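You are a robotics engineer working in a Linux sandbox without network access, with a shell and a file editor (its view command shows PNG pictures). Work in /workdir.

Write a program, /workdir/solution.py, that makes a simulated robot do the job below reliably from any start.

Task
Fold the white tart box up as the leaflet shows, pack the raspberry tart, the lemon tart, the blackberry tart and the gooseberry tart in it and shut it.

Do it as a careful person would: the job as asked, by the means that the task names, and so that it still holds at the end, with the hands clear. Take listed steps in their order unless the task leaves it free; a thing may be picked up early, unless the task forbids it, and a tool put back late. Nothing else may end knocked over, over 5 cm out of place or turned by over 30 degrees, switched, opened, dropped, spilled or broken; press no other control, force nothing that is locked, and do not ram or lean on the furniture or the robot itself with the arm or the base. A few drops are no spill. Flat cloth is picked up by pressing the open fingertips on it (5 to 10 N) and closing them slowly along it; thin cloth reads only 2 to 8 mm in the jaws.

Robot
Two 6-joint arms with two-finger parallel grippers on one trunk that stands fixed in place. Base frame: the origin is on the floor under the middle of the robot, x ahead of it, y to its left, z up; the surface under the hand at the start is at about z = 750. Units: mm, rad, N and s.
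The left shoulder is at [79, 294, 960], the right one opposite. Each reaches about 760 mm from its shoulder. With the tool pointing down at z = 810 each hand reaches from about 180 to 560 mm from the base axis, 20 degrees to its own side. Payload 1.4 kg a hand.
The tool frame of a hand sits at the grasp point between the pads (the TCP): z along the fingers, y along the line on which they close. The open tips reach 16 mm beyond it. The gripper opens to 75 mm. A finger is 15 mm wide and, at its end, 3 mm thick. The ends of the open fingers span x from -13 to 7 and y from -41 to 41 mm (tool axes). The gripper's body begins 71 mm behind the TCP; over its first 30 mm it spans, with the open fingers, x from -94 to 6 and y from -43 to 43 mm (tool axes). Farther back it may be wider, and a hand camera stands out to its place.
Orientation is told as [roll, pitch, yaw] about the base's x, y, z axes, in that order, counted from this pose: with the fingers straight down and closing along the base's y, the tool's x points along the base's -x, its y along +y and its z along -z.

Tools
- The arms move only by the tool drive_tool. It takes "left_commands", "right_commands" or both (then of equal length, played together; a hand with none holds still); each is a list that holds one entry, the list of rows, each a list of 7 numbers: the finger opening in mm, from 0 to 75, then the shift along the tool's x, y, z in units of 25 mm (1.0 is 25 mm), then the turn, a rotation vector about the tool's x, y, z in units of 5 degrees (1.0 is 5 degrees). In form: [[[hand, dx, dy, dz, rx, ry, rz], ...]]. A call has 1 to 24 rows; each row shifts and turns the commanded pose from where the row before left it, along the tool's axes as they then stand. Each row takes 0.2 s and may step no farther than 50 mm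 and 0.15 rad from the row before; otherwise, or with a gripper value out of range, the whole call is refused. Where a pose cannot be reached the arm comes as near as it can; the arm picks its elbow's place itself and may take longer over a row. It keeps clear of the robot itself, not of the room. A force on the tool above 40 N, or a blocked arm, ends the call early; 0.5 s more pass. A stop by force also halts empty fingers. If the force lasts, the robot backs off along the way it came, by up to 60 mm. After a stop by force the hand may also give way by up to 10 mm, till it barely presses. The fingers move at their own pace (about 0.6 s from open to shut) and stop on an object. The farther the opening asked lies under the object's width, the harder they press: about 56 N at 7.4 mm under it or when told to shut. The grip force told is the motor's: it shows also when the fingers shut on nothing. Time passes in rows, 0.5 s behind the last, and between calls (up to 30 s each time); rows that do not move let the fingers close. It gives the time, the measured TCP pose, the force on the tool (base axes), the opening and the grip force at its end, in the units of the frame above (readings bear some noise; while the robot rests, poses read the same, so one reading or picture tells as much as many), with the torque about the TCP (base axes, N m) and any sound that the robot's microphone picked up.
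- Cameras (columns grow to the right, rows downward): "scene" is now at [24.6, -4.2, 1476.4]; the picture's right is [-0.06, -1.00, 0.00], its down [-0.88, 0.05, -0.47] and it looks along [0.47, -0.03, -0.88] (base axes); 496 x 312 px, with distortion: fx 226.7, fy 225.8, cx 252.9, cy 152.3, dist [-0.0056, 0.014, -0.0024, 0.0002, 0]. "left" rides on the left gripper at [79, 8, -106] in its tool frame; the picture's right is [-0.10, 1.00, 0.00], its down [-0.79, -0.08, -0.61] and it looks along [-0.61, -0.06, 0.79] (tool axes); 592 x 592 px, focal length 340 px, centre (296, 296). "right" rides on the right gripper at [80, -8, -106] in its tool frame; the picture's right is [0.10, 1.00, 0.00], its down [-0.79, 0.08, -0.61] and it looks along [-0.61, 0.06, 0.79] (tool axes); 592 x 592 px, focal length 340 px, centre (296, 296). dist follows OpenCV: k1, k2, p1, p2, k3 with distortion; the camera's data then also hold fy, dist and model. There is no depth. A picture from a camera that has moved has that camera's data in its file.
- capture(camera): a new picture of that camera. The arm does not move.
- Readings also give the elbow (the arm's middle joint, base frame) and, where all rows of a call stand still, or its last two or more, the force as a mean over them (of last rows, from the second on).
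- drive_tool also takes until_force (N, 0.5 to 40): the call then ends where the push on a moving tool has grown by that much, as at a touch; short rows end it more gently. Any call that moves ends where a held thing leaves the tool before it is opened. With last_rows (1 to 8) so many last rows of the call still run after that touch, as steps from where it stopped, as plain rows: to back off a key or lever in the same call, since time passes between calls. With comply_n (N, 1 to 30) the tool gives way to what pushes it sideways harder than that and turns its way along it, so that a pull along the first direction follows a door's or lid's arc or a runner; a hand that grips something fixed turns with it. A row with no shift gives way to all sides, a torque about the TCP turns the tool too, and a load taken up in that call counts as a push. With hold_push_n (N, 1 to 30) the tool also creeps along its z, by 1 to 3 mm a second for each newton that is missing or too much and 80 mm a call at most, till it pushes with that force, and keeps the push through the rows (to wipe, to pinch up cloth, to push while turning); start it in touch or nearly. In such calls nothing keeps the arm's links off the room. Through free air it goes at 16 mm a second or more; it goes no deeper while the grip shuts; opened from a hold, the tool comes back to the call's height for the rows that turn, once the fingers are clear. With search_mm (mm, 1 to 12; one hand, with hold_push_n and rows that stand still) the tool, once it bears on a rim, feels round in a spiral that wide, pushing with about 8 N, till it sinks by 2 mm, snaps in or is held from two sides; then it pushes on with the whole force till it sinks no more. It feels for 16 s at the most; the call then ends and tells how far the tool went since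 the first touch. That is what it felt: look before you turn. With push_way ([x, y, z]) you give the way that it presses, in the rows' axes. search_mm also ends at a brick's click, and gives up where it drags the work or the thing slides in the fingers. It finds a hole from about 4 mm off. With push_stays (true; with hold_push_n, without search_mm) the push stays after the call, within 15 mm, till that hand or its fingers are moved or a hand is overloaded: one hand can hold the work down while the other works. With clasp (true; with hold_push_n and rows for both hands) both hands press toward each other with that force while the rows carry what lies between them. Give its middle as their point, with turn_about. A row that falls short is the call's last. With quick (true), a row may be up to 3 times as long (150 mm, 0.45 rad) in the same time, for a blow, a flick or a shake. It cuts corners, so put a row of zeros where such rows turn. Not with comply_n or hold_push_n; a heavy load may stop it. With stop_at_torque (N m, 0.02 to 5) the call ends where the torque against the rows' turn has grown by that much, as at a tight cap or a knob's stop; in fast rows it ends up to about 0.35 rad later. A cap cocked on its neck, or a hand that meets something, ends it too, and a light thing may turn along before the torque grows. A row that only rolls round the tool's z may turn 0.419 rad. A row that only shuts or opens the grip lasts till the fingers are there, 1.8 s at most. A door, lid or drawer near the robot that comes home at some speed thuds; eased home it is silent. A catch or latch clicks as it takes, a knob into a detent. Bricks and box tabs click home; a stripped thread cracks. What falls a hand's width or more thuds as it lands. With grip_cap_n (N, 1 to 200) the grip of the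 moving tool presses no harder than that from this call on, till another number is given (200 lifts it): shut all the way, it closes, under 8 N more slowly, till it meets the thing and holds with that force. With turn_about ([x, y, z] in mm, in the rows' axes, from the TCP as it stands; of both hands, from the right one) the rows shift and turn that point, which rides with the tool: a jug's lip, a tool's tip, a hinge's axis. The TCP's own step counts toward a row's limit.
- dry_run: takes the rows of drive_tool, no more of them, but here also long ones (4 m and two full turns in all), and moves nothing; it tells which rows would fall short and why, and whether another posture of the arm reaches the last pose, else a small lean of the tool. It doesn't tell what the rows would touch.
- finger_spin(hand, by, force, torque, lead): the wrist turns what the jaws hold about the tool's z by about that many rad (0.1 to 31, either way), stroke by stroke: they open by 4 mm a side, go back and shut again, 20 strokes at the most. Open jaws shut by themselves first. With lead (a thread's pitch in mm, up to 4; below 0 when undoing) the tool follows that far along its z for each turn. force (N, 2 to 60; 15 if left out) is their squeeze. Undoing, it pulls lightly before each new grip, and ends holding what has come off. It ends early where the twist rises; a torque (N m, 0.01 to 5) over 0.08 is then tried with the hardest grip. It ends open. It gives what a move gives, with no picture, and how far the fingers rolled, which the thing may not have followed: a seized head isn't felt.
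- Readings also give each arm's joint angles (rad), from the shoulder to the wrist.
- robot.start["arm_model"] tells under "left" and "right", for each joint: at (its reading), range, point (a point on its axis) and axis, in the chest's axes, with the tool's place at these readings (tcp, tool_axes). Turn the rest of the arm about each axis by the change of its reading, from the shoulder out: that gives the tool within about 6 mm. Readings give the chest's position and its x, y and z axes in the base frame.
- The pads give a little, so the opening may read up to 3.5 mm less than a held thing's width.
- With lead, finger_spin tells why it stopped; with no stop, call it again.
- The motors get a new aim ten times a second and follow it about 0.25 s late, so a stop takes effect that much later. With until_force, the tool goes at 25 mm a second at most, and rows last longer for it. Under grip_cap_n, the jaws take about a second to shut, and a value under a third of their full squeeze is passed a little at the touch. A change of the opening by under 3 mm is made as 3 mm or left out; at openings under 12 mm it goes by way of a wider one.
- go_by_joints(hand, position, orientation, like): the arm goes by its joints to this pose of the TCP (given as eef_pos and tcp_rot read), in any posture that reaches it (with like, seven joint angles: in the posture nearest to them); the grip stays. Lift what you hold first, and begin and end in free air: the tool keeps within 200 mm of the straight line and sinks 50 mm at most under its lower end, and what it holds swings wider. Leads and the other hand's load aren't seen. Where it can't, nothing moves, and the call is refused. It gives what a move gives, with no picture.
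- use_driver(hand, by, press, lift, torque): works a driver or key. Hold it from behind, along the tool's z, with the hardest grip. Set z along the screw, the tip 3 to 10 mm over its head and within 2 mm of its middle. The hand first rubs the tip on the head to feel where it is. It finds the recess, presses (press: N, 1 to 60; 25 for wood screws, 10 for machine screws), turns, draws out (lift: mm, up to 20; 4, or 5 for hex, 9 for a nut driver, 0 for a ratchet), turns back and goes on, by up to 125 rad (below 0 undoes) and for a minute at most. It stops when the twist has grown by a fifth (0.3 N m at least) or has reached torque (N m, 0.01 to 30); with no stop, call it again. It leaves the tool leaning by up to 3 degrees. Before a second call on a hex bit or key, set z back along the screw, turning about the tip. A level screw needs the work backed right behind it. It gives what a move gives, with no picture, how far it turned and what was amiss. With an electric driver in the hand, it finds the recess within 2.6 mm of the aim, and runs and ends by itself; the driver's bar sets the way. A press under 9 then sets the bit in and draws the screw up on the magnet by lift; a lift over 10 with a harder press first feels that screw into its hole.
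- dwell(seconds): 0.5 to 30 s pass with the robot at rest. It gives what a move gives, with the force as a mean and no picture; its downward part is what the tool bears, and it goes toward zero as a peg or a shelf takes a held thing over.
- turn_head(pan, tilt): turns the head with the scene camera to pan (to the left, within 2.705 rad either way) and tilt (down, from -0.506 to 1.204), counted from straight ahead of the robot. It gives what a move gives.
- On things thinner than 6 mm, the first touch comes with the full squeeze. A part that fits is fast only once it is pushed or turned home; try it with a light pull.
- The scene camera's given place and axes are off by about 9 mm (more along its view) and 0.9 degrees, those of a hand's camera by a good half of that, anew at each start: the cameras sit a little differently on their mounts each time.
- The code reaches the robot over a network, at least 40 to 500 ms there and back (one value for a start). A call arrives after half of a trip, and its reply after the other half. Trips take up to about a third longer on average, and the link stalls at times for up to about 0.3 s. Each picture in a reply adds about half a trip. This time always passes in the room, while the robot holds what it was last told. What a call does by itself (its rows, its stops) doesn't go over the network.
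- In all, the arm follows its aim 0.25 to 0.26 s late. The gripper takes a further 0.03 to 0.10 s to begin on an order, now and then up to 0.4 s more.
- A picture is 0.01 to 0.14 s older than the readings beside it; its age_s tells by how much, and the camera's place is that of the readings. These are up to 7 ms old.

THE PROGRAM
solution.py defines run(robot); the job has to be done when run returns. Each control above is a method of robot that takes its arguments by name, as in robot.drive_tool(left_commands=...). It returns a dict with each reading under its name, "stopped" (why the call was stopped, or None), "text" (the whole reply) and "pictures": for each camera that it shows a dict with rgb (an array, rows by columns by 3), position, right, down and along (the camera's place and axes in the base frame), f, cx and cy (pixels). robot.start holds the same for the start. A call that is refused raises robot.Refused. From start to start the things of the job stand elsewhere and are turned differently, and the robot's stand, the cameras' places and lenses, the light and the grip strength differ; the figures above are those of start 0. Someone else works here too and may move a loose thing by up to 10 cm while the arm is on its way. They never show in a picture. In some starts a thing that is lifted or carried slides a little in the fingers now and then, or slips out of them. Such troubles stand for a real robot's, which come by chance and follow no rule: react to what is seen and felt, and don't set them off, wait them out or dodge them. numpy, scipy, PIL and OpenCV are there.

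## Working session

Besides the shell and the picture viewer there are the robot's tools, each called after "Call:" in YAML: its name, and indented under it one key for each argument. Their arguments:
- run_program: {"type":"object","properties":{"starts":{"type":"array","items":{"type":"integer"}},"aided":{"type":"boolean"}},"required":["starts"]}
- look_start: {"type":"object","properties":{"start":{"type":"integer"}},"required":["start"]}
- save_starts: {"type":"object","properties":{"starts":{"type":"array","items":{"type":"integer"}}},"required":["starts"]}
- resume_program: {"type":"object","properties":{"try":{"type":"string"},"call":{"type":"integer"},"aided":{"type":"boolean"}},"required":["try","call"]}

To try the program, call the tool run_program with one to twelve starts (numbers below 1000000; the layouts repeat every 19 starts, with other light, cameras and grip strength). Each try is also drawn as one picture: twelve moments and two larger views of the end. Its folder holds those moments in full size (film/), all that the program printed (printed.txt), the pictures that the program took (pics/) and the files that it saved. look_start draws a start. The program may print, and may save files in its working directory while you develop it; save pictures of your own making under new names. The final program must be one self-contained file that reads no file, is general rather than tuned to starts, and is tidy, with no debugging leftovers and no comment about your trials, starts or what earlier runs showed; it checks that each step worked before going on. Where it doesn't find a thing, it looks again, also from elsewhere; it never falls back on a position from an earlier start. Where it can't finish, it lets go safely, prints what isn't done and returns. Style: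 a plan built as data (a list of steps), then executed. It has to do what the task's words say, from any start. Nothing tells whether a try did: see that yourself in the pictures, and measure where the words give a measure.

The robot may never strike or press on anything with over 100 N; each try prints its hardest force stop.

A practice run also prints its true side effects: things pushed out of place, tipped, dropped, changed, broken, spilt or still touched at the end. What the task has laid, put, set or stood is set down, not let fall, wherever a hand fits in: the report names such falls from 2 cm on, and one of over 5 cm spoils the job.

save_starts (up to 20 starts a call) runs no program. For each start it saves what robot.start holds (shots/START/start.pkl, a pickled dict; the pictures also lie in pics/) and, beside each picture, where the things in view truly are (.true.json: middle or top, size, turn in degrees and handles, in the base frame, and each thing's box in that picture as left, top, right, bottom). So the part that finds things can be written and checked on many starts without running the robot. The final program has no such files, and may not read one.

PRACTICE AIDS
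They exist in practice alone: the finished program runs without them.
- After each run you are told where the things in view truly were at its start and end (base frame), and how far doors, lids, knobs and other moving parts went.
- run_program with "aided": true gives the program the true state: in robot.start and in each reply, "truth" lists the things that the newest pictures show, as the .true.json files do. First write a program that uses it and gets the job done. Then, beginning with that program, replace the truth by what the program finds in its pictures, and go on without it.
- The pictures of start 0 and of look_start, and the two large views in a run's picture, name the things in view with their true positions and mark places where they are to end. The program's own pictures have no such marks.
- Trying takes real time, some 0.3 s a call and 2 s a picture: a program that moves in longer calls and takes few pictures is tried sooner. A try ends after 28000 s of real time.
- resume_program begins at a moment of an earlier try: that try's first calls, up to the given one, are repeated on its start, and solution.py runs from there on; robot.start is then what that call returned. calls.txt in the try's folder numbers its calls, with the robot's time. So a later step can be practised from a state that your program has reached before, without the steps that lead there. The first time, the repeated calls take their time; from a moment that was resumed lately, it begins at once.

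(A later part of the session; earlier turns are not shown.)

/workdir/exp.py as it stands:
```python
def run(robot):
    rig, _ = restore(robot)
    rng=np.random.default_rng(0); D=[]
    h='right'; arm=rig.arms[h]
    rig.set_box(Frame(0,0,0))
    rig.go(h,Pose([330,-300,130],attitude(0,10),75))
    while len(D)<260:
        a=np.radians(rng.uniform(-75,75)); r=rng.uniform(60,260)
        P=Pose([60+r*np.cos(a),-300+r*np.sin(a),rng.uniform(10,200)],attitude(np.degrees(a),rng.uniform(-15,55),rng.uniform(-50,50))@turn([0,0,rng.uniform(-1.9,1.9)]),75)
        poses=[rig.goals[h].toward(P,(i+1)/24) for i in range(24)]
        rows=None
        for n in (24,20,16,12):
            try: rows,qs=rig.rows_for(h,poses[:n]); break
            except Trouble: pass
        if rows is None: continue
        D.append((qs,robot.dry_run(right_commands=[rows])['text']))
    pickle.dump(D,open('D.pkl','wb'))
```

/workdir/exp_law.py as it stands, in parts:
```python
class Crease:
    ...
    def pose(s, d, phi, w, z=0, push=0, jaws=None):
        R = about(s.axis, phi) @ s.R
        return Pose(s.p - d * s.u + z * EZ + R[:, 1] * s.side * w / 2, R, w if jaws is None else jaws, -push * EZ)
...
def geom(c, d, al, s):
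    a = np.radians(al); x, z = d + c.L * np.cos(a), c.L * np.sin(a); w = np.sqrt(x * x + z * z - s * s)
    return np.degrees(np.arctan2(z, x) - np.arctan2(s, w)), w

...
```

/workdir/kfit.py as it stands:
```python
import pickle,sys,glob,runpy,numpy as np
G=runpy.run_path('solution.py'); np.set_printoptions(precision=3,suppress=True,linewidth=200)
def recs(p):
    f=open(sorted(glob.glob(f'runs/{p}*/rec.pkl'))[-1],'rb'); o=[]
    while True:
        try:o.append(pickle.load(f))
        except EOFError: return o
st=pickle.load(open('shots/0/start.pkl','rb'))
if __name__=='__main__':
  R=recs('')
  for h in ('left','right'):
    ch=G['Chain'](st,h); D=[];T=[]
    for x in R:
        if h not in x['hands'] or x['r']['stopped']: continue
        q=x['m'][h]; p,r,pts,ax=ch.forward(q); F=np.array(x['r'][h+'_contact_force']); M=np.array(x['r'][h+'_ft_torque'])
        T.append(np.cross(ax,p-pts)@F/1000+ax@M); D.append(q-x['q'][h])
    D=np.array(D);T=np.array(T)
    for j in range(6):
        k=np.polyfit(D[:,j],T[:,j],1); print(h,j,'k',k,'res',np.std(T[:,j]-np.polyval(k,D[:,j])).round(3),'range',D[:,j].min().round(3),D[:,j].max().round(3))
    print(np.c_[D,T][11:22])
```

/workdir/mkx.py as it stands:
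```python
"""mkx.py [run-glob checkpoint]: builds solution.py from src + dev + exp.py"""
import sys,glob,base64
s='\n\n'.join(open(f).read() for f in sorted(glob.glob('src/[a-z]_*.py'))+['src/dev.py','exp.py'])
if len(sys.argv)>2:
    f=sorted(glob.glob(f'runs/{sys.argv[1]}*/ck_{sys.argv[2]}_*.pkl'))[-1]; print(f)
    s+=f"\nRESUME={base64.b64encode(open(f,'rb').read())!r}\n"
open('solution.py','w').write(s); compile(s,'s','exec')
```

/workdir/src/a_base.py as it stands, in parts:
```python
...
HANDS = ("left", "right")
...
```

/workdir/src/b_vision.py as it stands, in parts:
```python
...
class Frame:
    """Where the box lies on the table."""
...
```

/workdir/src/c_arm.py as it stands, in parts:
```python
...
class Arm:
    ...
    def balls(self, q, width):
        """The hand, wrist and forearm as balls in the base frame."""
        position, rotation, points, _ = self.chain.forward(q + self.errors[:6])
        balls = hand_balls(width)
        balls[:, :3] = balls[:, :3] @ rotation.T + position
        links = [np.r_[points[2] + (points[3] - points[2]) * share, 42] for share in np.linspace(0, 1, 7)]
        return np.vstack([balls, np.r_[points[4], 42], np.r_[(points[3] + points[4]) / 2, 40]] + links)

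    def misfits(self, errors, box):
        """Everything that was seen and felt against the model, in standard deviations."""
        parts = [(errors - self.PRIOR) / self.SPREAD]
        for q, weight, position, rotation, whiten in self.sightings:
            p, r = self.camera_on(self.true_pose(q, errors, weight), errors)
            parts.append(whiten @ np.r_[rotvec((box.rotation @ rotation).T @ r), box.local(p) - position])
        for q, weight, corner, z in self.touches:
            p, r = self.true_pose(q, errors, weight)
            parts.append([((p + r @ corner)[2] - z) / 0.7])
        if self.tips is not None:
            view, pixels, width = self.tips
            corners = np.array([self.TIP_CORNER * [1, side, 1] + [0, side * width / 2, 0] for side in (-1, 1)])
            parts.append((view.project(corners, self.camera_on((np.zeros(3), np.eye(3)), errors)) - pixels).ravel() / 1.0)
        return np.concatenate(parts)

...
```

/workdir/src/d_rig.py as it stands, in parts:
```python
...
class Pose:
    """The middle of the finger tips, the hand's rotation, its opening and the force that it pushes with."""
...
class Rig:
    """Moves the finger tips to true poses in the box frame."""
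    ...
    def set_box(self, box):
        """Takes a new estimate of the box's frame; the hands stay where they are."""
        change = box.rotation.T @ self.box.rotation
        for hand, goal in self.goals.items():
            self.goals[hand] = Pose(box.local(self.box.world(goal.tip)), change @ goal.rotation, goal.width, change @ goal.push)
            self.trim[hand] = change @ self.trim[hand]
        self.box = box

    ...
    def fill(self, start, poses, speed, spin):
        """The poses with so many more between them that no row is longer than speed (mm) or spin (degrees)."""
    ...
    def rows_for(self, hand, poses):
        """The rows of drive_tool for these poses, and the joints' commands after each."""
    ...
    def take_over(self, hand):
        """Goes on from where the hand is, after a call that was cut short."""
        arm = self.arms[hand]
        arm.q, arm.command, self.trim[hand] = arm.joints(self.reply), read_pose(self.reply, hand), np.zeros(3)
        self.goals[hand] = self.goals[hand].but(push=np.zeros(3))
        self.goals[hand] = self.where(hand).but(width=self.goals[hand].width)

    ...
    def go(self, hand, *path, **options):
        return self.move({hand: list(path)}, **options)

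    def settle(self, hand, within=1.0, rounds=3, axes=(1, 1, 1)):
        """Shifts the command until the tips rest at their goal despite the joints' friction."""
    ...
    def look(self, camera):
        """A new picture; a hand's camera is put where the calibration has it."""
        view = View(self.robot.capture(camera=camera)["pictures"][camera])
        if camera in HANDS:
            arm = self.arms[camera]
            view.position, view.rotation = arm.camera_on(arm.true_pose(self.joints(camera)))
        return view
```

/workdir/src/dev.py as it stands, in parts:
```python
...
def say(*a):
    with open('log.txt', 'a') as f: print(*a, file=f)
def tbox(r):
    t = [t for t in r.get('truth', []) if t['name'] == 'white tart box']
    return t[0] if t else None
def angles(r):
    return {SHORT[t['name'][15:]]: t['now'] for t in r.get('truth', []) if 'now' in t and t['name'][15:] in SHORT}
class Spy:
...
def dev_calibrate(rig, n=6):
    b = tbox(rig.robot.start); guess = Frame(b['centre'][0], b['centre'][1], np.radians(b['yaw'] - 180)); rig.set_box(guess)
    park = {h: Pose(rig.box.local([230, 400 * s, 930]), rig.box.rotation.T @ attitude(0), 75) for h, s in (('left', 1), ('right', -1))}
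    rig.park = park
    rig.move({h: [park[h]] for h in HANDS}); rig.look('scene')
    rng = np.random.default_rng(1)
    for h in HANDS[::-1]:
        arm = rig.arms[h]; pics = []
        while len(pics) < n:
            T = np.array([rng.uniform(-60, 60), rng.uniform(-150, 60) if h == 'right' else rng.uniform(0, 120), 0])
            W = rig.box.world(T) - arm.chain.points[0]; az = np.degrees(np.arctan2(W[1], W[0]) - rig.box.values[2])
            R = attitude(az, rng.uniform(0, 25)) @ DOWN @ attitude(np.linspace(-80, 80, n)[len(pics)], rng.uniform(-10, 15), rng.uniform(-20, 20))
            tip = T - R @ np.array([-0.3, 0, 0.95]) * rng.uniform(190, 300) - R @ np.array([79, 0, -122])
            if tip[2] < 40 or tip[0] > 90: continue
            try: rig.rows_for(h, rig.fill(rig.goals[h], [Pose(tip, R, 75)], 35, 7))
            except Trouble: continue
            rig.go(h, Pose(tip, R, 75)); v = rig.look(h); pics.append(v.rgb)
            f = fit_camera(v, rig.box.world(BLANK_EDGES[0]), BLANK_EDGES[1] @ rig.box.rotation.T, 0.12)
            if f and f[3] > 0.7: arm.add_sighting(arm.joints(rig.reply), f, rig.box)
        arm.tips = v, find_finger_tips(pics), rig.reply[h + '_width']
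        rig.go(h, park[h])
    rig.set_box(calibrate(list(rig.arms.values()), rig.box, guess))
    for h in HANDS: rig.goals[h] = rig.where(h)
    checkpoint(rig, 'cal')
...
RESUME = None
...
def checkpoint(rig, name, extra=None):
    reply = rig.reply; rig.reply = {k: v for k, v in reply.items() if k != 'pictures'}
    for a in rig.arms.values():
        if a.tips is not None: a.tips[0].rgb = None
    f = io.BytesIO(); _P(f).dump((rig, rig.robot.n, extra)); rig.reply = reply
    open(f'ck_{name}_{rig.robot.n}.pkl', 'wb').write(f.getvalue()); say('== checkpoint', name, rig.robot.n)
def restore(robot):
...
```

```bash
cd /workdir && cat src/b_vision.py exp_law.py fake.py k5.py; cat lg last.py
```

```text
# The box frame has its origin on the table under the middle of the base, X across the box and away
# from the robot, Y toward the double front wall, Z up.
HALF_OUTLINE = [
    (0, 193.6), (30.5, 193.6), (32.5, 196.4), (62, 196.4), (64, 193.6), (81.3, 193.6), (84, 147.3), (84, 140.7),
    (89.5, 140.7), (89.5, 147.2), (124, 147.2), (134, 127), (134, 88), (135.6, 88), (135.6, -88), (134, -88),
    (134, -124), (124, -144.6), (89.5, -144.6), (82.5, -144.6), (82.5, -147), (90, -148.7), (97, -153),
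    (110, -168), (123, -192), (123, -291), (83, -308), (81.5, -314), (76, -314), (66, -355), (0, -355)]
OUTLINE = np.array(HALF_OUTLINE + [(-x, y) for x, y in HALF_OUTLINE[::-1]], float)
SLOTS = [np.array([(x, 82.5), (x + 36, 82.5), (x + 36, 86.7), (x, 86.7)]) for x in (-65, 29)]


def edge_samples(polygon, step=4.0):
    """Points along a polygon that runs clockwise round the card, and their normals away from the card."""
    points, normals = [], []
    for a, b in zip(polygon, np.roll(polygon, -1, 0)):
        length = np.linalg.norm(b - a)
        if length >= 8:
            along = (b - a) / length
            for s in np.linspace(2, length - 2, max(2, int(length / step))):
                points.append(np.r_[a + along * s, CARD])
                normals.append([-along[1], along[0], 0])
    return np.array(points), np.array(normals)


BLANK_EDGES = [np.concatenate(parts) for parts in zip(*map(edge_samples, [OUTLINE] + SLOTS))]


class View:
    """A picture and the pose of its camera."""

    def __init__(self, picture):
        self.rgb = np.ascontiguousarray(picture["rgb"])
        self.focal = np.array([picture["f"], picture.get("fy", picture["f"])])
        self.centre = np.array([picture["cx"], picture["cy"]])
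        self.dist = np.array(picture.get("dist", np.zeros(5)), float)
        self.position = np.array(picture["position"], float)
        self.rotation = orthonormal(np.array([picture["right"], picture["down"], picture["along"]]).T)
        self.size = np.array(self.rgb.shape[1::-1])

    def project(self, points, pose=None):
        position, rotation = pose or (self.position, self.rotation)
        local = (points - position) @ rotation
        depth = np.maximum(local[..., 2], 1e-3)
        x, y = local[..., 0] / depth, local[..., 1] / depth
        if self.dist.any():
            k1, k2, p1, p2, k3 = self.dist
            r2 = np.minimum(x * x + y * y, 3.0)
            k = 1 + r2 * (k1 + r2 * (k2 + r2 * k3))
            x, y = x * k + 2 * p1 * x * y + p2 * (r2 + 2 * x * x), y * k + p1 * (r2 + 2 * y * y) + 2 * p2 * x * y
        return np.stack([x, y], -1) * self.focal + self.centre

    def rays(self, pixels):
        xy = (np.asarray(pixels, float) - self.centre) / self.focal
        if self.dist.any():
            xy = cv2.undistortPoints(xy.reshape(-1, 1, 2), np.eye(3), self.dist).reshape(xy.shape)
        return np.concatenate([xy, np.ones(xy.shape[:-1] + (1,))], -1) @ self.rotation.T

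    def on_level(self, pixels, z):
        rays = self.rays(pixels)
        return self.position + rays * ((z - self.position[2]) / rays[..., 2])[..., None]

    def inside(self, pixels, border=4):
        return ((pixels > border) & (pixels < self.size - 1 - border)).all(-1)

    def whiteness(self, blur=0.8):
        """High on the card, low on the wood."""
        return np.log(cv2.GaussianBlur(self.rgb[..., 2].astype(np.float32), (0, 0), blur) + 20)

    def dark(self):
        """Where the black parts of the robot are."""
        value = self.rgb.max(2)
        mask = (value < 0.5 * np.percentile(value, 75)).astype(np.uint8)
        return cv2.dilate(cv2.morphologyEx(mask, cv2.MORPH_OPEN, np.ones((7, 7))), np.ones((9, 9))) > 0


class Frame:
    """Where the box lies on the table."""

    def __init__(self, x, y, yaw):
        self.values = np.array([x, y, yaw], float)
        self.origin, self.rotation = np.array([x, y, TABLE]), turn([0, 0, yaw])

    def world(self, points):
        return np.asarray(points, float) @ self.rotation.T + self.origin

    def local(self, points):
        return (np.asarray(points, float) - self.origin) @ self.rotation


def image_edges(view, pose, points, normals, hidden):
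    """The pixels of edge points, their outward normals in the picture, and which of them can be seen."""
    pixels = view.project(points, pose)
    along = view.project(points + 0.5 * np.cross(normals, EZ), pose) - pixels
    across = np.c_[-along[:, 1], along[:, 0]] / (np.linalg.norm(along, axis=1)[:, None] + 1e-9)
    across *= np.sign((across * (view.project(points + 0.5 * normals, pose) - pixels)).sum(1))[:, None]
    seen = view.inside(pixels)
    seen[seen] = ~hidden[pixels[seen, 1].astype(int), pixels[seen, 0].astype(int)]
    return pixels, across, seen


def nearest_steps(white, pixels, across, reach):
    """The strongest step from card to wood within reach of each pixel, and a weight for it."""
    offsets = np.arange(-reach - 1, reach + 1.01, 0.25)
    line = pixels[:, None] + across[:, None] * offsets[None, :, None]
    profile = map_coordinates(white, [line[..., 1], line[..., 0]], order=1, mode="nearest")
    steps = profile[:, :-8] - profile[:, 8:]
    best, height = steps.argmax(1), steps.max(1)
    weight = np.clip(height / 0.12, 0, 1) * (height > 0.035) * (best > 0) * (best < steps.shape[1] - 1)
    return pixels + across * offsets[4:-4][best][:, None], weight


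def fit_camera(view, points, normals, span):
    """The pose of a hand's camera from known card edges, its covariance, and the share of edges that fit."""
    white, hidden = view.whiteness(), view.dark()
    pixels, across, seen = image_edges(view, None, points, normals, hidden)
    if seen.sum() < 40:
        return None
    smooth = cv2.GaussianBlur(white, (0, 0), 3)
    slope = np.stack([cv2.Sobel(smooth, cv2.CV_32F, 1, 0), cv2.Sobel(smooth, cv2.CV_32F, 0, 1)], -1) / 8
    steps = np.arange(-span, span + 1e-6, 0.012)
    grid = np.stack(np.meshgrid(steps, steps, steps[::2][np.abs(steps[::2]) < 0.06]), -1).reshape(-1, 3)
    local = (points[seen] - view.position) @ view.rotation @ Rotation.from_rotvec(grid).as_matrix()
    trial = np.clip(local[..., :2] / local[..., 2:] * view.focal + view.centre, 0, view.size - 1).astype(int)
    score = np.clip(-(slope[trial[..., 1], trial[..., 0]] * across[seen]).sum(-1), -0.012, 0.012).sum(1)
    prior = np.diag([1 / 0.05 ** 2] * 3 + [1 / 8.0 ** 2] * 3)
    best = None
    for _ in range(3):
        first = grid[score.argmax()]
        score[np.linalg.norm(grid - first, axis=1) < 0.035] = -np.inf
        position, rotation = view.position.copy(), view.rotation @ turn(first)
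        for reach in (14, 10, 8, 6, 4, 3, 2.5, 2.5):
            pixels, across_now, seen_now = image_edges(view, (position, rotation), points, normals, hidden)
            normal = across_now[seen_now]
            found, weight = nearest_steps(white, pixels[seen_now], normal, reach)
            for _ in range(3):
                local = (points[seen_now] - position) @ rotation
                miss = ((local[:, :2] / local[:, 2:] * view.focal + view.centre - found) * normal).sum(1)
                pull = np.c_[normal, -(normal * local[:, :2]).sum(1) / local[:, 2]] * view.focal[0] / local[:, 2:]
                jac = np.c_[np.cross(pull, local), -pull @ rotation.T]
                trust = weight / (1 + (4 * miss / reach) ** 2)
                information = jac.T @ (jac * trust[:, None]) + prior
                away = np.r_[rotvec(view.rotation.T @ rotation), position - view.position]
                step = -np.linalg.solve(information, jac.T @ (trust * miss) + prior @ away)
                position, rotation = position + step[3:], rotation @ turn(step[:3])
        share = ((np.abs(miss) < 1.1) & (weight > 0)).sum() / max(seen_now.sum(), 40)
        if best is None or share > best[3]:
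            best = position, rotation, 4 * np.linalg.inv(information), share
        if share > 0.85:
            break
    return best


def find_finger_tips(pictures):
    """The pixels of the two open finger tips, from pictures with changing backgrounds."""
    value = np.median([cv2.GaussianBlur(p.max(2).astype(np.float32), (0, 0), 0.6) for p in pictures], 0)
    tips = []
    for left in (140, 330):
        window = cv2.resize(value[210:330, left:left + 120], None, fx=4, fy=4, interpolation=cv2.INTER_LINEAR)
        level = (np.percentile(window, 4) + np.percentile(window, 70)) / 2
        _, labels = cv2.connectedComponents((window < level).astype(np.uint8))
        lowest = labels[-1][labels[-1] > 0]
        if not len(lowest):
            return None
        rows, columns = np.nonzero(labels == np.bincount(lowest).argmax())
        if rows.min() < 8:
            return None
        tips.append([left + (columns[rows <= rows.min() + 10].mean() - 1.5) / 4, 210 + (rows.min() - 2) / 4])
    return np.array(tips)
class Crease:
    def __init__(s, point, out, length, flip=False):
        s.p, s.u, s.L = np.r_[point, CARD], np.r_[out, 0.], length
        s.axis = np.cross(s.u, EZ)
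        y = s.u * (-1 if flip else 1); s.side = -1 if flip else 1
        s.R = np.c_[np.cross(y, -EZ), y, -EZ]
    def pose(s, d, phi, w, z=0, push=0, jaws=None):
        R = about(s.axis, phi) @ s.R
        return Pose(s.p - d * s.u + z * EZ + R[:, 1] * s.side * w / 2, R, w if jaws is None else jaws, -push * EZ)
def span(c, d, phi, s):
    # jaw width with the edge s above the tip
    a = np.radians(phi); e = np.array([np.cos(a), np.sin(a)]); n = np.array([-np.sin(a), np.cos(a)])
    o = np.array([-d, 0]) + n * s; b = o @ e
    w = -b + np.sqrt(max(b * b - o @ o + c.L ** 2, 0)); t = o + w * e
    return w, np.degrees(np.arctan2(t[1], t[0]))

def geom(c, d, al, s):
    a = np.radians(al); x, z = d + c.L * np.cos(a), c.L * np.sin(a); w = np.sqrt(x * x + z * z - s * s)
    return np.degrees(np.arctan2(z, x) - np.arctan2(s, w)), w

def run(robot):
    if RESUME: rig, _ = restore(robot)
    else: rig = Rig(Spy(robot)); dev_calibrate(rig)
    h='right'; c=Crease([86.5, 0], [1, 0], 49, True); d=21; N=19; S=14
    rig.go(h, c.pose(d, -4.5, 75, 25)); rig.go(h, c.pose(d, -4.5, 75, 7), speed=6, rest=1)
    rig.go(h, c.pose(d, -4.5, 75), c.pose(d, -4.5, 75, 0, N), speed=3, rest=1)
    rig.go(h, c.pose(d, -4.5, 70, 0, N, 0), spin=99, speed=99, rest=4, grip_cap_n=S)
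    rig.go(h,*[c.pose(d, *geom(c,d,a,0), 0, N, 0) for a in np.linspace(0, 78, 12)],speed=20)
    rig.go(h,c.pose(d,56,75,0,N),speed=99,rest=3); rig.go(h,c.pose(d,56,75,0,0),c.pose(d,20,75,20,0))
    if angles(rig.reply)["FS"]<15: return
    checkpoint(rig,'first')
    al=angles(rig.reply)['FS']
    # face grip
    def F(a,w,r=14): 
        R=about(c.axis,a-90)@c.R
        return Pose(c.p-1.5*EZ+about(c.axis,a)@c.u*r,R,w)
    d=8
    p,w=geom(c,d,al,c.L*np.sin(np.radians(al)))
    rig.go(h, c.pose(d,0,70,15), c.pose(d,0,70,0,0), c.pose(d,0,70,0,N),speed=6)
    rig.go(h, c.pose(d, 0, w, 0, N, 0), spin=99, speed=99, rest=4, grip_cap_n=S)
    rig.go(h,*[c.pose(d, p, ww, 0, N, 0) for p,ww in ((15,35),(30,20),(45,8),(55,6))],speed=6,rest=3,grip_cap_n=25)
    for hold in (0,0,0,15,30,60,120):
        for k in range(int(np.ceil(hold/30))): rig.robot.dwell(seconds=min(hold,30))
        if hold: rig.go(h,rig.goals[h])
        rig.go(h,c.pose(d,55,75,0,N),speed=20,rest=3); say('hold',hold,'->',angles(rig.reply)['FS'])
        rig.go(h,c.pose(d,30,60,0,N),c.pose(d,30,30,0,N),c.pose(d,55,6,0,N,0),speed=10,rest=3)
    rig.look('scene')
    rig.go(h,c.pose(d,55,75,0,N),speed=20,rest=3)
    rig.go(h, c.pose(d, 15, 75, 0, 0), c.pose(d, 15, 75, 70), speed=15)
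    for k in range(4): rig.robot.dwell(seconds=30); rig.go(h,rig.goals[h])
"""kinematic stand-in: checks reach and arm-arm clearance of a resumed experiment"""
import runpy,sys,os,numpy as np,pickle,traceback
G=runpy.run_path('solution.py'); g=G['run'].__globals__
os.makedirs('/tmp/fk',exist_ok=True); os.chdir('/tmp/fk'); open('log.txt','w')
class Fake:
    class Refused(Exception): pass
    start={}
    def rep(s):
        r={'text':'','stopped':None,'t':0}
        for h,a in s.rig.arms.items():
            p,R=a.chain.forward(a.q)[:2]
            r[h+'_eef_pos']=p; r[h+'_tcp_rot']=g['Rotation'].from_matrix(R@g['DOWN']).as_euler('xyz'); r[h+'_joint angles']=np.insert(a.q,2,0)
            r[h+'_width']=s.rig.goals[h].width; r[h+'_contact_force']=[0,0,0]; r[h+'_gripper_force']=0; r[h+'_ft_torque']=[0,0,0]
        return r
    def __getattr__(s,k): return lambda **kw: s.rep()
F=Fake(); old=g['restore']
def restore(robot):
    rig,e=old(robot); F.rig=rig; return rig,e
import collections; g['angles']=lambda r:collections.defaultdict(lambda:30.); g['restore']=restore; g['checkpoint']=lambda *a,**k:None
Rig=g['Rig']; rows_for=Rig.rows_for; pend={}
def rf(self,hand,poses):
    o=rows_for(self,hand,poses); pend[hand]=o; return o
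Rig.rows_for=rf
def after(self,hands):
    self.reply=F.rep(); n=len(pend[hands[0]][0]); worst=1e9; low=1e9
    for i in range(n):
        B=[a.balls(pend[h][1][i],pend[h][0][i][0]) if h in hands else a.balls(a.q,self.goals[h].width) for h,a in self.arms.items()]
        worst=min(worst,g['gap_between'](*B)); low=min([low]+[(b[4:,2]-b[4:,3]).min()-750 for b,h in zip(B,self.arms) if not self.goals[h].push.any()])
    if worst<30 or low<2: print('call',self.robot.n,hands,'gap',round(worst),'low',round(low))
Rig.after=after; Rig.look=lambda s,c: s.robot.capture(camera=c)
try: G['run'](F); print('fake ok')
except Exception as e: print('FAKE FAIL',repr(e),[f'{f.name}:{f.line[:80]}' for f in traceback.extract_tb(e.__traceback__)[1:-2]][-3:])
from kfit import *
import re
from scipy.optimize import minimize
D=pickle.load(open(sorted(glob.glob('runs/024*/D.pkl'))[-1],'rb'))
arm=G['Arm'](st,'right'); OK=[];BAD=[]
for qs,t in D:
    m=re.search(r"\(row (\d+): ([^;]*);",t)
    if not m: OK.append(qs[-1]); continue
    k=int(m.group(1))-1
    if k>0: OK.append(qs[k-1])
    if 'body' in m.group(2): BAD.append(qs[k])
    else: print(m.group(2))
def B(q): return arm.balls(q,75)[:-7]
OKB=np.array([B(q) for q in OK]); BB=np.array([B(q) for q in BAD])
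def gaps(b,x):
    X,Y,Z,R=b[...,0],b[...,1],b[...,2],b[...,3]
    g1=np.hypot(np.maximum(X-x[0],0),np.maximum(Z-x[1],0))-R
    g2=np.hypot(np.maximum(np.hypot(X-60,Y+300)-x[2],0),np.maximum(Z-x[3],0))-R
    return np.minimum(g1,g2).min(-1)
from scipy.optimize import differential_evolution as de
r=de(lambda x:(np.maximum(22-gaps(OKB,x),0)**1.5).sum()+(np.maximum(gaps(BB,x)-22,0)**1.5).sum(),[(60,200),(700,930),(20,90),(900,1150)],seed=0,maxiter=60)
print(r.x,r.fun); print(np.sort(gaps(OKB,r.x))[:12].round(),np.sort(gaps(BB,r.x))[-22:].round())
i=np.argsort(gaps(BB,r.x))[-8:]; print(np.array(BAD)[i])
#!/bin/bash
d=$(ls -d /workdir/runs/${2}* | tail -1); echo $d; tail -n ${1:-60} $d/log.txt | cut -c1-${W:-200}; tail -5 $d/printed.txt 2>/dev/null | cut -c1-300
import sys,glob,os
from mont import mont
d=sorted(glob.glob('runs/*'))[-1] if len(sys.argv)<4 else sorted(glob.glob('runs/'+sys.argv[3]))[-1]
fs=sorted(glob.glob(d+'/pics/*.png'))[-int(sys.argv[1]):]
mont(fs,'v/a.png',min(4,len(fs)),float(sys.argv[2]))
```

```bash
cd /workdir && ls start0/pics shots | head -40; ls v | head -50; ls runs; nproc; free -g; python3 -c "import mujoco" 
```

```text
shots:
0
1
10
11
12
13
14
15
16
17
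18
2
3
4
5
6
7
8
9

start0/pics:
000_left.json
000_left.png
000_right.json
000_right.png
000_scene.json
000_scene.png
a.png
b.png
ortho0.png
ortho0m.png
ortho7.png
ortho7m.png
002_start0
003_start0
004_start0
004_start7
005_start0
006_start0
007_start0
008_start0
009_start0
010_start0
011_start0
012_start0
013_start0
014_start0
015_start0
016_start0
017_start0
018_start0
019_start0
020_start0
021_start0
022_start0
023_start14
024_start0
2
               total        used        free      shared  buff/cache   available
Mem:               3           0           3           0           0           3
Swap:              0           0           0
```

```bash
cd /workdir && python3 -c "import mujoco; print(mujoco.__version__)" 2>&1; pip list 2>/dev/null | head -50; ls v pics
```

```text
3.10.0
pics:

v:
a.png
b.png
ortho0.png
ortho0m.png
ortho7.png
ortho7m.png
```

View /workdir/start0/pics/000_scene.png

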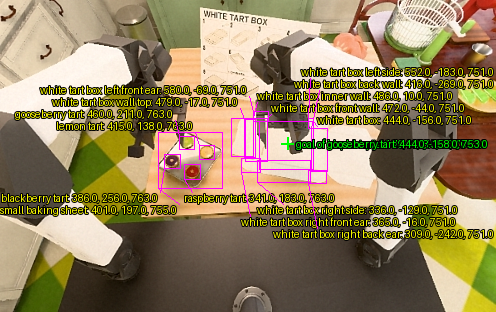

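```bash
cd /workdir && ls shots/14 shots/14/pics 2>/dev/null; python3 - <<'E'
import json,glob
f=glob.glob('shots/14/**/*scene*.true.json',recursive=True)[0]
d=json.load(open(f))
for t in (d if isinstance(d,list) else d.get('things',d)): print(json.dumps(t)[:330])
E
cat runs/022_start0/printed.txt | cut -c1-400 | tail -30; ls runs/022_start0
```

```text
shots/14:
pics
start.pkl

shots/14/pics:
000_left.json
000_left.png
000_left.true.json
000_right.json
000_right.png
000_right.true.json
000_scene.json
000_scene.png
000_scene.true.json
{"name": "white tart box", "centre": [350.0, -206.0, 751.0], "size": [173.0, 183.0, 3.0], "yaw": 161.0, "tilt": 0, "foot_top_z": [750.0, 753.0], "box": [287, 133, 353, 196]}
{"name": "raspberry tart", "centre": [378.0, 179.0, 763.0], "size": [53.0, 53.0, 19.0], "yaw": -114.0, "tilt": 0, "foot_top_z": [754.0, 773.0], "box": [197, 144, 213, 159]}
{"name": "white tart box inside", "top": [349.0, -208.0, 753.0], "size": [146.0, 146.0], "yaw": 161.0}
{"name": "lemon tart", "centre": [343.0, 100.0, 763.0], "size": [53.0, 53.0, 19.0], "yaw": -114.0, "tilt": 0, "foot_top_z": [754.0, 773.0], "box": [220, 153, 236, 169]}
{"name": "blackberry tart", "centre": [456.0, 145.0, 763.0], "size": [53.0, 53.0, 19.0], "yaw": -114.0, "tilt": 0, "foot_top_z": [754.0, 773.0], "box": [210, 124, 220, 138]}
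{"name": "gooseberry tart", "centre": [422.0, 66.0, 763.0], "size": [53.0, 53.0, 19.0], "yaw": -114.0, "tilt": 0, "foot_top_z": [754.0, 773.0], "box": [231, 133, 247, 147]}
{"name": "small baking sheet", "centre": [400.0, 123.0, 755.0], "size": [170.0, 170.0, 10.0], "yaw": -114.0, "tilt": 0, "foot_top_z": [750.0, 760.0], "box": [191, 121, 255, 178]}
{"name": "white tart box right front ear", "centre": [284.0, -59.0, 751.0], "handles": [[295.0, -39.0, 751.0]], "moves": "turns", "axis": [0.95, -0.33, 0.0], "pivot": [273.0, -86.0, 751.0], "now": -0.0, "shut_open": [90.0, 0.0], "box": [266, 172, 287, 190]}
{"name": "white tart box right side", "centre": [245.0, -170.0, 751.0], "moves": "turns", "axis": [0.33, 0.95, 0.0], "pivot": [268.0, -178.0, 751.0], "now": 0.0, "shut_open": [90.0, 0.0], "box": [283, 177, 342, 210]}
{"name": "white tart box front wall", "centre": [388.0, -96.0, 751.0], "moves": "turns", "axis": [0.95, -0.33, 0.0], "pivot": [380.0, -119.0, 751.0], "now": -0.0, "shut_open": [90.0, 0.0], "box": [272, 129, 301, 177]}
{"name": "white tart box wall top", "centre": [397.0, -70.0, 751.0], "moves": "turns", "axis": [0.95, -0.33, 0.0], "pivot": [396.0, -73.0, 751.0], "now": -0.0, "shut_open": [90.0, 0.0], "box": [270, 129, 287, 171]}
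{"name": "white tart box inner wall", "centre": [406.0, -44.0, 751.0], "handles": [[411.0, -29.0, 751.0]], "moves": "turns", "axis": [0.95, -0.33, 0.0], "pivot": [398.0, -67.0, 751.0], "now": 0.0, "shut_open": [90.0, 0.0], "box": [257, 127, 285, 170]}
{"name": "white tart box right back ear", "centre": [207.0, -279.0, 751.0], "handles": [[204.0, -300.0, 751.0]], "moves": "turns", "axis": [-0.95, 0.33, 0.0], "pivot": [216.0, -253.0, 751.0], "now": 0.0, "shut_open": [90.0, 0.0], "box": [339, 197, 360, 213]}
{"name": "white tart box left front ear", "centre": [493.0, -131.0, 751.0], "handles": [[491.0, -107.0, 751.0]], "moves": "turns", "axis": [0.95, -0.33, 0.0], "pivot": [484.0, -159.0, 751.0], "now": -0.0, "shut_open": [90.0, 0.0], "box": [286, 120, 305, 133]}
{"name": "white tart box left side", "centre": [455.0, -242.0, 751.0], "moves": "turns", "axis": [-0.33, -0.95, 0.0], "pivot": [432.0, -234.0, 751.0], "now": 0.0, "shut_open": [90.0, 0.0], "box": [302, 122, 355, 149]}
{"name": "white tart box back wall", "centre": [312.0, -316.0, 751.0], "moves": "turns", "axis": [-0.95, 0.33, 0.0], "pivot": [320.0, -293.0, 751.0], "now": -0.0, "shut_open": [90.0, 0.0], "box": [343, 150, 368, 202]}
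Traceback (most recent call last):
  File "solution.py", line 633, in run
    rig.go(h, c.pose(d, -4.5, 75, 25)); rig.go(h, c.pose(d, -4.5, 75, 7), speed=6, rest=1)
    ~~~~~~^^^^^^^^^^^^^^^^^^^^^^^^^^^^
  File "solution.py", line 509, in go
    return self.move({hand: list(path)}, **options)
           ~~~~~~~~~^^^^^^^^^^^^^^^^^^^^^^^^^^^^^^^
  File "solution.py", line 479, in move
    planned = {hand: self.rows_for(hand, path) for hand, path in poses.items()}
                     ~~~~~~~~~~~~~^^^^^^^^^^^^
  File "solution.py", line 466, in rows_for
    raise Trouble(f"the {hand} hand cannot reach {np.round(pose.tip)} of the box")
<run_path>.Trouble: the right hand cannot reach [103.   0.  25.] of the box
calls.txt
film
film.png
printed.txt
solution.py
```

```bash
cd /workdir && python3 - <<'E'
import re
s=open('src/c_arm.py').read()
s=s.replace('''    def misfits(self, errors, box):''','''    def body_gap(self, q, width):
        """How far the hand and wrist are from the robot's platform and from the arms' feet."""
        x, y, z, radius = self.balls(q, width)[:-7].T
        platform = np.hypot(np.maximum(x - 146, 0), np.maximum(z - 835, 0))
        foot = np.hypot(np.maximum(np.hypot(x - 60, np.abs(y) - 300) - 40, 0), np.maximum(z - 990, 0))
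        return (np.minimum(platform, foot) - radius).min()

    def misfits(self, errors, box):''')
open('src/c_arm.py','w').write(s)
s=open('src/dev.py').read()
s=s.replace('''            try: rig.rows_for(h, rig.fill(rig.goals[h], [Pose(tip, R, 75)], 35, 7))
            except Trouble: continue
''','''            try: qs = rig.rows_for(h, rig.fill(rig.goals[h], [Pose(tip, R, 75), park[h]], 35, 7))[1]
            except Trouble: continue
            if min(arm.body_gap(q, 75) for q in qs) < 45: continue
''')
open('src/dev.py','w').write(s)
s=open('exp_law.py').read()
s=s[:s.index('def run(robot)')]+'''
def fold(rig,h,c,holds):
    d=21; N=19; S=14; key=c.key
    for tilt in (-4.5,-6):
        rig.go(h, c.pose(d, tilt, 75, 25)); rig.go(h, c.pose(d, tilt, 75, 7), speed=6, rest=1); rig.settle(h,axes=(1,1,0))
        rig.go(h, c.pose(d, tilt, 75), c.pose(d, tilt, 75, 0, N), speed=3, rest=1)
        rig.go(h, c.pose(d, tilt, 70, 0, N, 0), spin=99, speed=99, rest=4, grip_cap_n=S)
        if rig.reply[h+'_width']>c.L+d-10: break
        rig.go(h,c.pose(d,tilt,10,0,0),c.pose(d,tilt,10,20,0),c.pose(d,tilt,75,25,0),rest=3)
    rig.go(h,*[c.pose(d, *geom(c,d,a,0), 0, N, 0) for a in np.linspace(0, 78, 12)],speed=20)
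    rig.go(h,c.pose(d,56,75,0,N),speed=99,rest=3); rig.go(h,c.pose(d,56,75,0,0),c.pose(d,20,75,20,0))
    if angles(rig.reply)[key]<15: return
    checkpoint(rig,'first'+key)
    al=angles(rig.reply)[key]
    d=12
    p,w=geom(c,d,al,c.L*np.sin(np.radians(al)))
    rig.go(h, c.pose(d,0,70,15), c.pose(d,0,70,0,0), c.pose(d,0,70,0,N),speed=6)
    rig.go(h, c.pose(d, 0, w, 0, N, 0), spin=99, speed=99, rest=4, grip_cap_n=S)
    rig.go(h,*[c.pose(d, p, ww, 0, N, 0) for p,ww in ((15,35),(30,20),(45,8),(60,6))],speed=6,rest=3,grip_cap_n=25)
    for hold in holds:
        for k in range(int(np.ceil(hold/30))): rig.robot.dwell(seconds=min(hold,30))
        if hold: rig.go(h,rig.goals[h])
        rig.go(h,c.pose(d,55,75,0,N),speed=20,rest=3); say('hold',hold,'->',angles(rig.reply)[key])
        rig.go(h,c.pose(d,30,60,0,N),c.pose(d,30,30,0,N),c.pose(d,60,6,0,N,0),speed=10,rest=3)
    rig.look('scene')
    rig.go(h,c.pose(d,55,75,0,N),speed=20,rest=3)
    rig.go(h, c.pose(d, 15, 75, 0, 0), c.pose(d, 15, 75, 70), speed=15)
    for k in range(2): rig.robot.dwell(seconds=30); rig.go(h,rig.goals[h])

def run(robot):
    if RESUME: rig, _ = restore(robot)
    else: rig = Rig(Spy(robot)); dev_calibrate(rig)
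    c=Crease([86.5, 0], [1, 0], 49, True); c.key='FS'
    rig.go('right',c.pose(21,0,75,120))
    fold(rig,'right',c,(0,0,15,60))
'''
open('exp.py','w').write(s)
E
python3 mkx.py
```

```text
(no output)
```

Call:
run_program:
  starts: [14]
  aided: true

```text
start 14: the program ran to its end; ended at 59 s after 36 calls; force stops 0; side effects: none; picture: runs/025_start14/film.png
truly, at the start (base frame, mm): white tart box middle [350.0, -206.0, 751.0], turned 161.0 degrees; raspberry tart middle [378.0, 179.0, 763.0], turned -114.0 degrees; white tart box inside top [349.0, -208.0, 753.0], turned 161.0 degrees; lemon tart middle [343.0, 100.0, 763.0], turned -114.0 degrees; blackberry tart middle [456.0, 145.0, 763.0], turned -114.0 degrees; gooseberry tart middle [422.0, 66.0, 763.0], turned -114.0 degrees; small baking sheet middle [400.0, 123.0, 755.0], turned -114.0 degrees; white tart box right front ear middle [284.0, -59.0, 751.0], turned to -0.0 degrees (shut 90.0, open 0.0); white tart box right side middle [245.0, -170.0, 751.0], turned to 0.0 degrees (shut 90.0, open 0.0); white tart box front wall middle [388.0, -96.0, 751.0], turned to -0.0 degrees (shut 90.0, open 0.0); white tart box wall top middle [397.0, -70.0, 751.0], turned to -0.0 degrees (shut 90.0, open 0.0); white tart box inner wall middle [406.0, -44.0, 751.0], turned to 0.0 degrees (shut 90.0, open 0.0); white tart box right back ear middle [207.0, -279.0, 751.0], turned to 0.0 degrees (shut 90.0, open 0.0); white tart box left front ear middle [493.0, -131.0, 751.0], turned to -0.0 degrees (shut 90.0, open 0.0); white tart box left side middle [455.0, -242.0, 751.0], turned to 0.0 degrees (shut 90.0, open 0.0); white tart box back wall middle [312.0, -316.0, 751.0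], turned to -0.0 degrees (shut 90.0, open 0.0)
truly, at the end (base frame, mm): white tart box middle [345.0, -205.0, 752.0], turned 162.0 degrees; raspberry tart middle [378.0, 179.0, 763.0], turned -114.0 degrees; white tart box inside top [344.0, -206.0, 753.0], turned 162.0 degrees; lemon tart middle [343.0, 100.0, 763.0], turned -114.0 degrees; blackberry tart middle [456.0, 145.0, 763.0], turned -114.0 degrees; gooseberry tart middle [422.0, 66.0, 763.0], turned -114.0 degrees; white tart box left side middle [450.0, -239.0, 757.0], turned to 13.3 degrees (shut 90.0, open 0.0); white tart box left back ear middle [414.0, -349.0, 757.0], turned to 0.0 degrees (shut 90.0, open 0.0); white tart box left front ear middle [486.0, -127.0, 757.0], turned to -0.0 degrees (shut 90.0, open 0.0); white tart box front wall middle [381.0, -94.0, 752.0], turned to 0.1 degrees (shut 90.0, open 0.0); white tart box back wall middle [309.0, -315.0, 752.0], turned to -0.0 degrees (shut 90.0, open 0.0); white tart box wall top middle [390.0, -68.0, 752.0], turned to -0.0 degrees (shut 90.0, open 0.0); white tart box inner wall middle [398.0, -42.0, 752.0], turned to -0.0 degrees (shut 90.0, open 0.0); white tart box right side middle [239.0, -170.0, 752.0], turned to 0.0 degrees (shut 90.0, open 0.0); white tart box left lid wing middle [370.0, -455.0, 752.0], turned to 0.0 degrees (shut 90.0, open 0.0); white tart box right back ear middle [204.0, -280.0, 752.0], turned to 0.0 degrees (shut 90.0, open 0.0)
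truly, parts that move: white tart box right front ear turns from 90 (shut) to 0 (open) degrees: -0 at the start, -0 to -0 on the way, 0 at the end; white tart box right side turns from 90 (shut) to 0 (open) degrees: 0 at the start, 0 to 0 on the way, 0 at the end; white tart box front wall turns from 90 (shut) to 0 (open) degrees: -0 at the start, -0 to 0.1 on the way, 0.1 at the end; white tart box wall top turns from 90 (shut) to 0 (open) degrees: -0 at the start, -0 to -0 on the way, -0 at the end; white tart box inner wall turns from 90 (shut) to 0 (open) degrees: 0 at the start, 0 to 0 on the way, -0 at the end; white tart box right back ear turns from 90 (shut) to 0 (open) degrees: 0 at the start, 0 to 0 on the way, 0 at the end; white tart box left front ear turns from 90 (shut) to 0 (open) degrees: -0 at the start, -0 to -0 on the way, -0 at the end; white tart box left side turns from 90 (shut) to 0 (open) degrees: 0 at the start, 0 to 13.3 on the way, 13.3 at the end
```

```bash
cd /workdir && ./lg 14
```

```text
/workdir/runs/025_start14
#20 l g[-62,6,82] e[-2.0,-2.9,-0.0] w75 F[-5,5,0] r[0,1,-2] M[2,4,-3] G0 B350,-206,751,-19  
#22 l g[-70,129,89] e[-2.4,5.9,-4.7] w75 F[5,-2,-2] r[2,1,0] M[5,3,-1] G0 B350,-206,751,-19  
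#24 l g[-66,74,102] e[5.9,-7.2,2.4] w75 F[-5,5,0] r[-2,-1,-1] M[-7,-2,-7] G0 B350,-206,751,-19  
#26 l g[34,102,76] e[-2.4,3.5,1.4] w75 F[-8,5,0] r[1,0,-1] M[8,3,-6] G0 B350,-206,751,-19  
#28 l g[-311,534,180] e[-0.4,-2.5,0.6] w75 F[0,-1,-2] r[0,-1,2] M[0,-4,0] G0 B350,-206,751,-19  
== checkpoint cal 28
#29 r g[103,0,123] e[0.6,0.4,1.2] w75 F[-5,-3,-1] r[0,-1,-1] M[-1,-6,-5] G0 B350,-206,751,-19  
#30 r g[103,0,25] e[-3.2,-2.8,3.8] w75 F[0,1,1] r[-1,0,-1] M[-7,2,-6] G0 B350,-206,751,-19  
#31 r g[103,0,7] e[0.4,0.2,1.4] w75 F[0,0,2] r[0,0,-1] M[-8,5,-6] G0 B350,-206,751,-19  
#32 r g[103,0,0] e[2.3,0.5,1.9] w74 F[-6,1,28] r[0,-1,-1] M[3,-122,5] G0 B350,-206,751,-19  
#33 r g[100,0,0] e[5.3,-0.3,0.4] w61 F[1,3,26] r[0,-2,0] M[-12,19,0] G10 B352,-207,751,-19  
#34 r g[81,0,27] e[-6.7,2.7,-15.4] w16 F[3,3,14] r[0,4,2] M[-3,-19,0] G0 B345,-205,751,-18 FS13 
#35 r g[86,0,34] e[3.1,2.6,-0.1] w73 F[2,3,23] r[0,0,1] M[-1,15,-6] G0 B346,-205,751,-18 FS13 
#36 r g[101,0,36] e[8.8,1.7,4.7] w74 F[-3,-3,2] r[1,-3,-1] M[1,-4,-7] G0 B345,-205,752,-18 FS13 
```

```bash
cd /workdir && cat >> src/dev.py <<'E'
def resync(rig, truth=True):
    rig.reply = rig.robot.start
    for h in HANDS: rig.take_over(h); rig.goals[h].width = rig.reply[h + '_width']
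    if truth: from_truth(rig)
def from_truth(rig):
    b = tbox(rig.reply) or tbox(rig.robot.last)
    rig.set_box(Frame(b['centre'][0], b['centre'][1], np.radians(b['yaw'] - 180)))
E
python3 - <<'E'
s=open('/workdir/exp_law.py').read()
s=s[:s.index('def run(robot)')]
open('/workdir/crease.py','w').write(s)
open('/workdir/exp.py','w').write(s+'''
def run(robot):
    rig, _ = restore(robot); rig.robot.n=36
    if robot.start: resync(rig)
    h='right'; c=Crease([86.5, 0], [1, 0], 49, True); key='FS'; N=17; S=12
    d=21
    rig.go(h, c.pose(d, 0, 75, 25)); rig.go(h, c.pose(d, 0, 75, 7), speed=6, rest=1); rig.settle(h,axes=(1,1,0))
    rig.go(h, c.pose(d, 0, 75), c.pose(d, 0, 75, 0, N), speed=3, rest=1)
    rig.go(h, c.pose(d, 0, 69, 0, N, 0), spin=99, speed=99, rest=4, grip_cap_n=S)
    for lo,hi in ((20,35),(45,60),(70,85)):
        rig.go(h,*[c.pose(d, *geom(c,d,a,10), 0, N, 0) for a in np.linspace(lo, hi, 3)],speed=20)
    p,w=geom(c,d,85,10)
    rig.go(h,c.pose(d,p,75,0,N),speed=99,rest=3); rig.go(h,c.pose(d,p,75,0,0),c.pose(d,20,75,20,0),c.pose(d,0,75,50,0))
    if robot.start: from_truth(rig)
    checkpoint(rig,'second')
    al=angles(rig.reply)[key]; d=30; s=49*np.sin(np.radians(al))
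    rig.go(h, c.pose(d,0,75,10)); rig.settle(h,axes=(1,1,0)); rig.go(h, c.pose(d,0,75,0,0), c.pose(d,0,75,0,N),speed=6)
    rig.go(h, c.pose(d, 0, geom(c,d,al,s)[1], 0, N, 0), spin=99, speed=99, rest=4, grip_cap_n=S)
    for lo,hi in ((al+10,90),(100,125)):
        rig.go(h,*[c.pose(d, *geom(c,d,a,s), 0, N, 0) for a in np.linspace(lo, hi, 5)],speed=20)
    rig.go(h,c.pose(d,45,15,0,N,0),speed=6,rest=3,grip_cap_n=20)
    rig.go(h,c.pose(d,50,10,0,N,0),speed=6,rest=3,grip_cap_n=40)
    rig.look('scene')
    for hold in (0,0,15,60):
        for k in range(int(np.ceil(hold/30))): rig.robot.dwell(seconds=min(hold,30))
        if hold: rig.go(h,rig.goals[h])
        rig.go(h,c.pose(d,40,75,0,N),speed=20,rest=3); say('hold',hold,'->',angles(rig.reply)[key])
        rig.go(h,c.pose(d,40,40,0,N),c.pose(d,50,10,0,N,0),speed=10,rest=3)
    rig.go(h,c.pose(d,40,75,0,N),speed=20,rest=3)
    rig.go(h, c.pose(d, 15, 75, 0, 0), c.pose(d, 15, 75, 70), speed=15)
    for k in range(2): rig.robot.dwell(seconds=30); rig.go(h,rig.goals[h])
''')
E
python3 mkx.py 025 cal && python3 fake.py
```

```text
runs/025_start14/ck_cal_28.pkl
call 45 ['right'] gap 444 low -14
fake ok
```

Call:
resume_program:
  try: "025_start14"
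  call: 36
  aided: true

```text
start 14: the program crashed; ended at 90 s after 20 calls; force stops 0; side effects: tart box is still touched; picture: runs/026_start14/film.png
truly, at the start (base frame, mm): white tart box middle [350.0, -206.0, 751.0], turned 161.0 degrees; raspberry tart middle [378.0, 179.0, 763.0], turned -114.0 degrees; white tart box inside top [349.0, -208.0, 753.0], turned 161.0 degrees; lemon tart middle [343.0, 100.0, 763.0], turned -114.0 degrees; blackberry tart middle [456.0, 145.0, 763.0], turned -114.0 degrees; gooseberry tart middle [422.0, 66.0, 763.0], turned -114.0 degrees; small baking sheet middle [400.0, 123.0, 755.0], turned -114.0 degrees; white tart box right front ear middle [284.0, -59.0, 751.0], turned to -0.0 degrees (shut 90.0, open 0.0); white tart box right side middle [245.0, -170.0, 751.0], turned to 0.0 degrees (shut 90.0, open 0.0); white tart box front wall middle [388.0, -96.0, 751.0], turned to -0.0 degrees (shut 90.0, open 0.0); white tart box wall top middle [397.0, -70.0, 751.0], turned to -0.0 degrees (shut 90.0, open 0.0); white tart box inner wall middle [406.0, -44.0, 751.0], turned to 0.0 degrees (shut 90.0, open 0.0); white tart box right back ear middle [207.0, -279.0, 751.0], turned to 0.0 degrees (shut 90.0, open 0.0); white tart box left front ear middle [493.0, -131.0, 751.0], turned to -0.0 degrees (shut 90.0, open 0.0); white tart box left side middle [455.0, -242.0, 751.0], turned to 0.0 degrees (shut 90.0, open 0.0); white tart box back wall middle [312.0, -316.0, 751.0], turned to -0.0 degrees (shut 90.0, open 0.0)
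truly, at the end (base frame, mm): white tart box middle [330.0, -196.0, 751.0], turned 163.0 degrees; raspberry tart middle [378.0, 179.0, 763.0], turned -114.0 degrees; white tart box inside top [330.0, -198.0, 753.0], turned 163.0 degrees; lemon tart middle [343.0, 100.0, 763.0], turned -114.0 degrees; blackberry tart middle [456.0, 145.0, 763.0], turned -114.0 degrees; gooseberry tart middle [422.0, 66.0, 763.0], turned -114.0 degrees; white tart box left side middle [437.0, -229.0, 755.0], turned to 7.6 degrees (shut 90.0, open 0.0); white tart box back wall middle [297.0, -308.0, 751.0], turned to 0.0 degrees (shut 90.0, open 0.0); white tart box front wall middle [364.0, -85.0, 752.0], turned to 0.4 degrees (shut 90.0, open 0.0); white tart box left back ear middle [403.0, -339.0, 755.0], turned to 0.3 degrees (shut 90.0, open 0.0); white tart box left front ear middle [471.0, -116.0, 755.0], turned to 0.2 degrees (shut 90.0, open 0.0); white tart box wall top middle [372.0, -59.0, 752.0], turned to -0.0 degrees (shut 90.0, open 0.0); white tart box right side middle [224.0, -164.0, 752.0], turned to 0.0 degrees (shut 90.0, open 0.0); white tart box inner wall middle [380.0, -32.0, 752.0], turned to 0.0 degrees (shut 90.0, open 0.0); white tart box right back ear middle [191.0, -275.0, 752.0], turned to 0.0 degrees (shut 90.0, open 0.0); white tart box right front ear middle [258.0, -52.0, 752.0], turned to 0.0 degrees (shut 90.0, open 0.0)
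truly, parts that move: white tart box right front ear turns from 90 (shut) to 0 (open) degrees: -0 at the start, -0 to -0 on the way, 0 at the end; white tart box right side turns from 90 (shut) to 0 (open) degrees: 0 at the start, 0 to 0 on the way, 0 at the end; white tart box front wall turns from 90 (shut) to 0 (open) degrees: -0 at the start, -0 to 0.5 on the way, 0.4 at the end; white tart box wall top turns from 90 (shut) to 0 (open) degrees: -0 at the start, -0 to -0 on the way, -0 at the end; white tart box inner wall turns from 90 (shut) to 0 (open) degrees: 0 at the start, 0 to 0 on the way, 0 at the end; white tart box right back ear turns from 90 (shut) to 0 (open) degrees: 0 at the start, 0 to 0 on the way, 0 at the end; white tart box left front ear turns from 90 (shut) to 0 (open) degrees: -0 at the start, -0 to 0.2 on the way, 0.2 at the end; white tart box left side turns from 90 (shut) to 0 (open) degrees: 0 at the start, 0 to 13.3 on the way, 7.6 at the end
Traceback (most recent call last):
  File "solution.py", line 664, in run
    rig.go(h,*[c.pose(d, *geom(c,d,a,s), 0, N, 0) for a in np.linspace(lo, hi, 5)],speed=20)
    ~~~~~~^^^^^^^^^^^^^^^^^^^^^^^^^^^^^^^^^^^^^^^^^^^^^^^^^^^^^^^^^^^^^^^^^^^^^^^^^^^^^^^^^^
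  File "solution.py", line 516, in go
    return self.move({hand: list(path)}, **options)
           ~~~~~~~~~^^^^^^^^^^^^^^^^^^^^^^^^^^^^^^^
  File "solution.py", line 500, in move
    raise Trouble(f"the {short[0]} arm is in the robot's own way")
<run_path>.Trouble: the right arm is in the robot's own way
```

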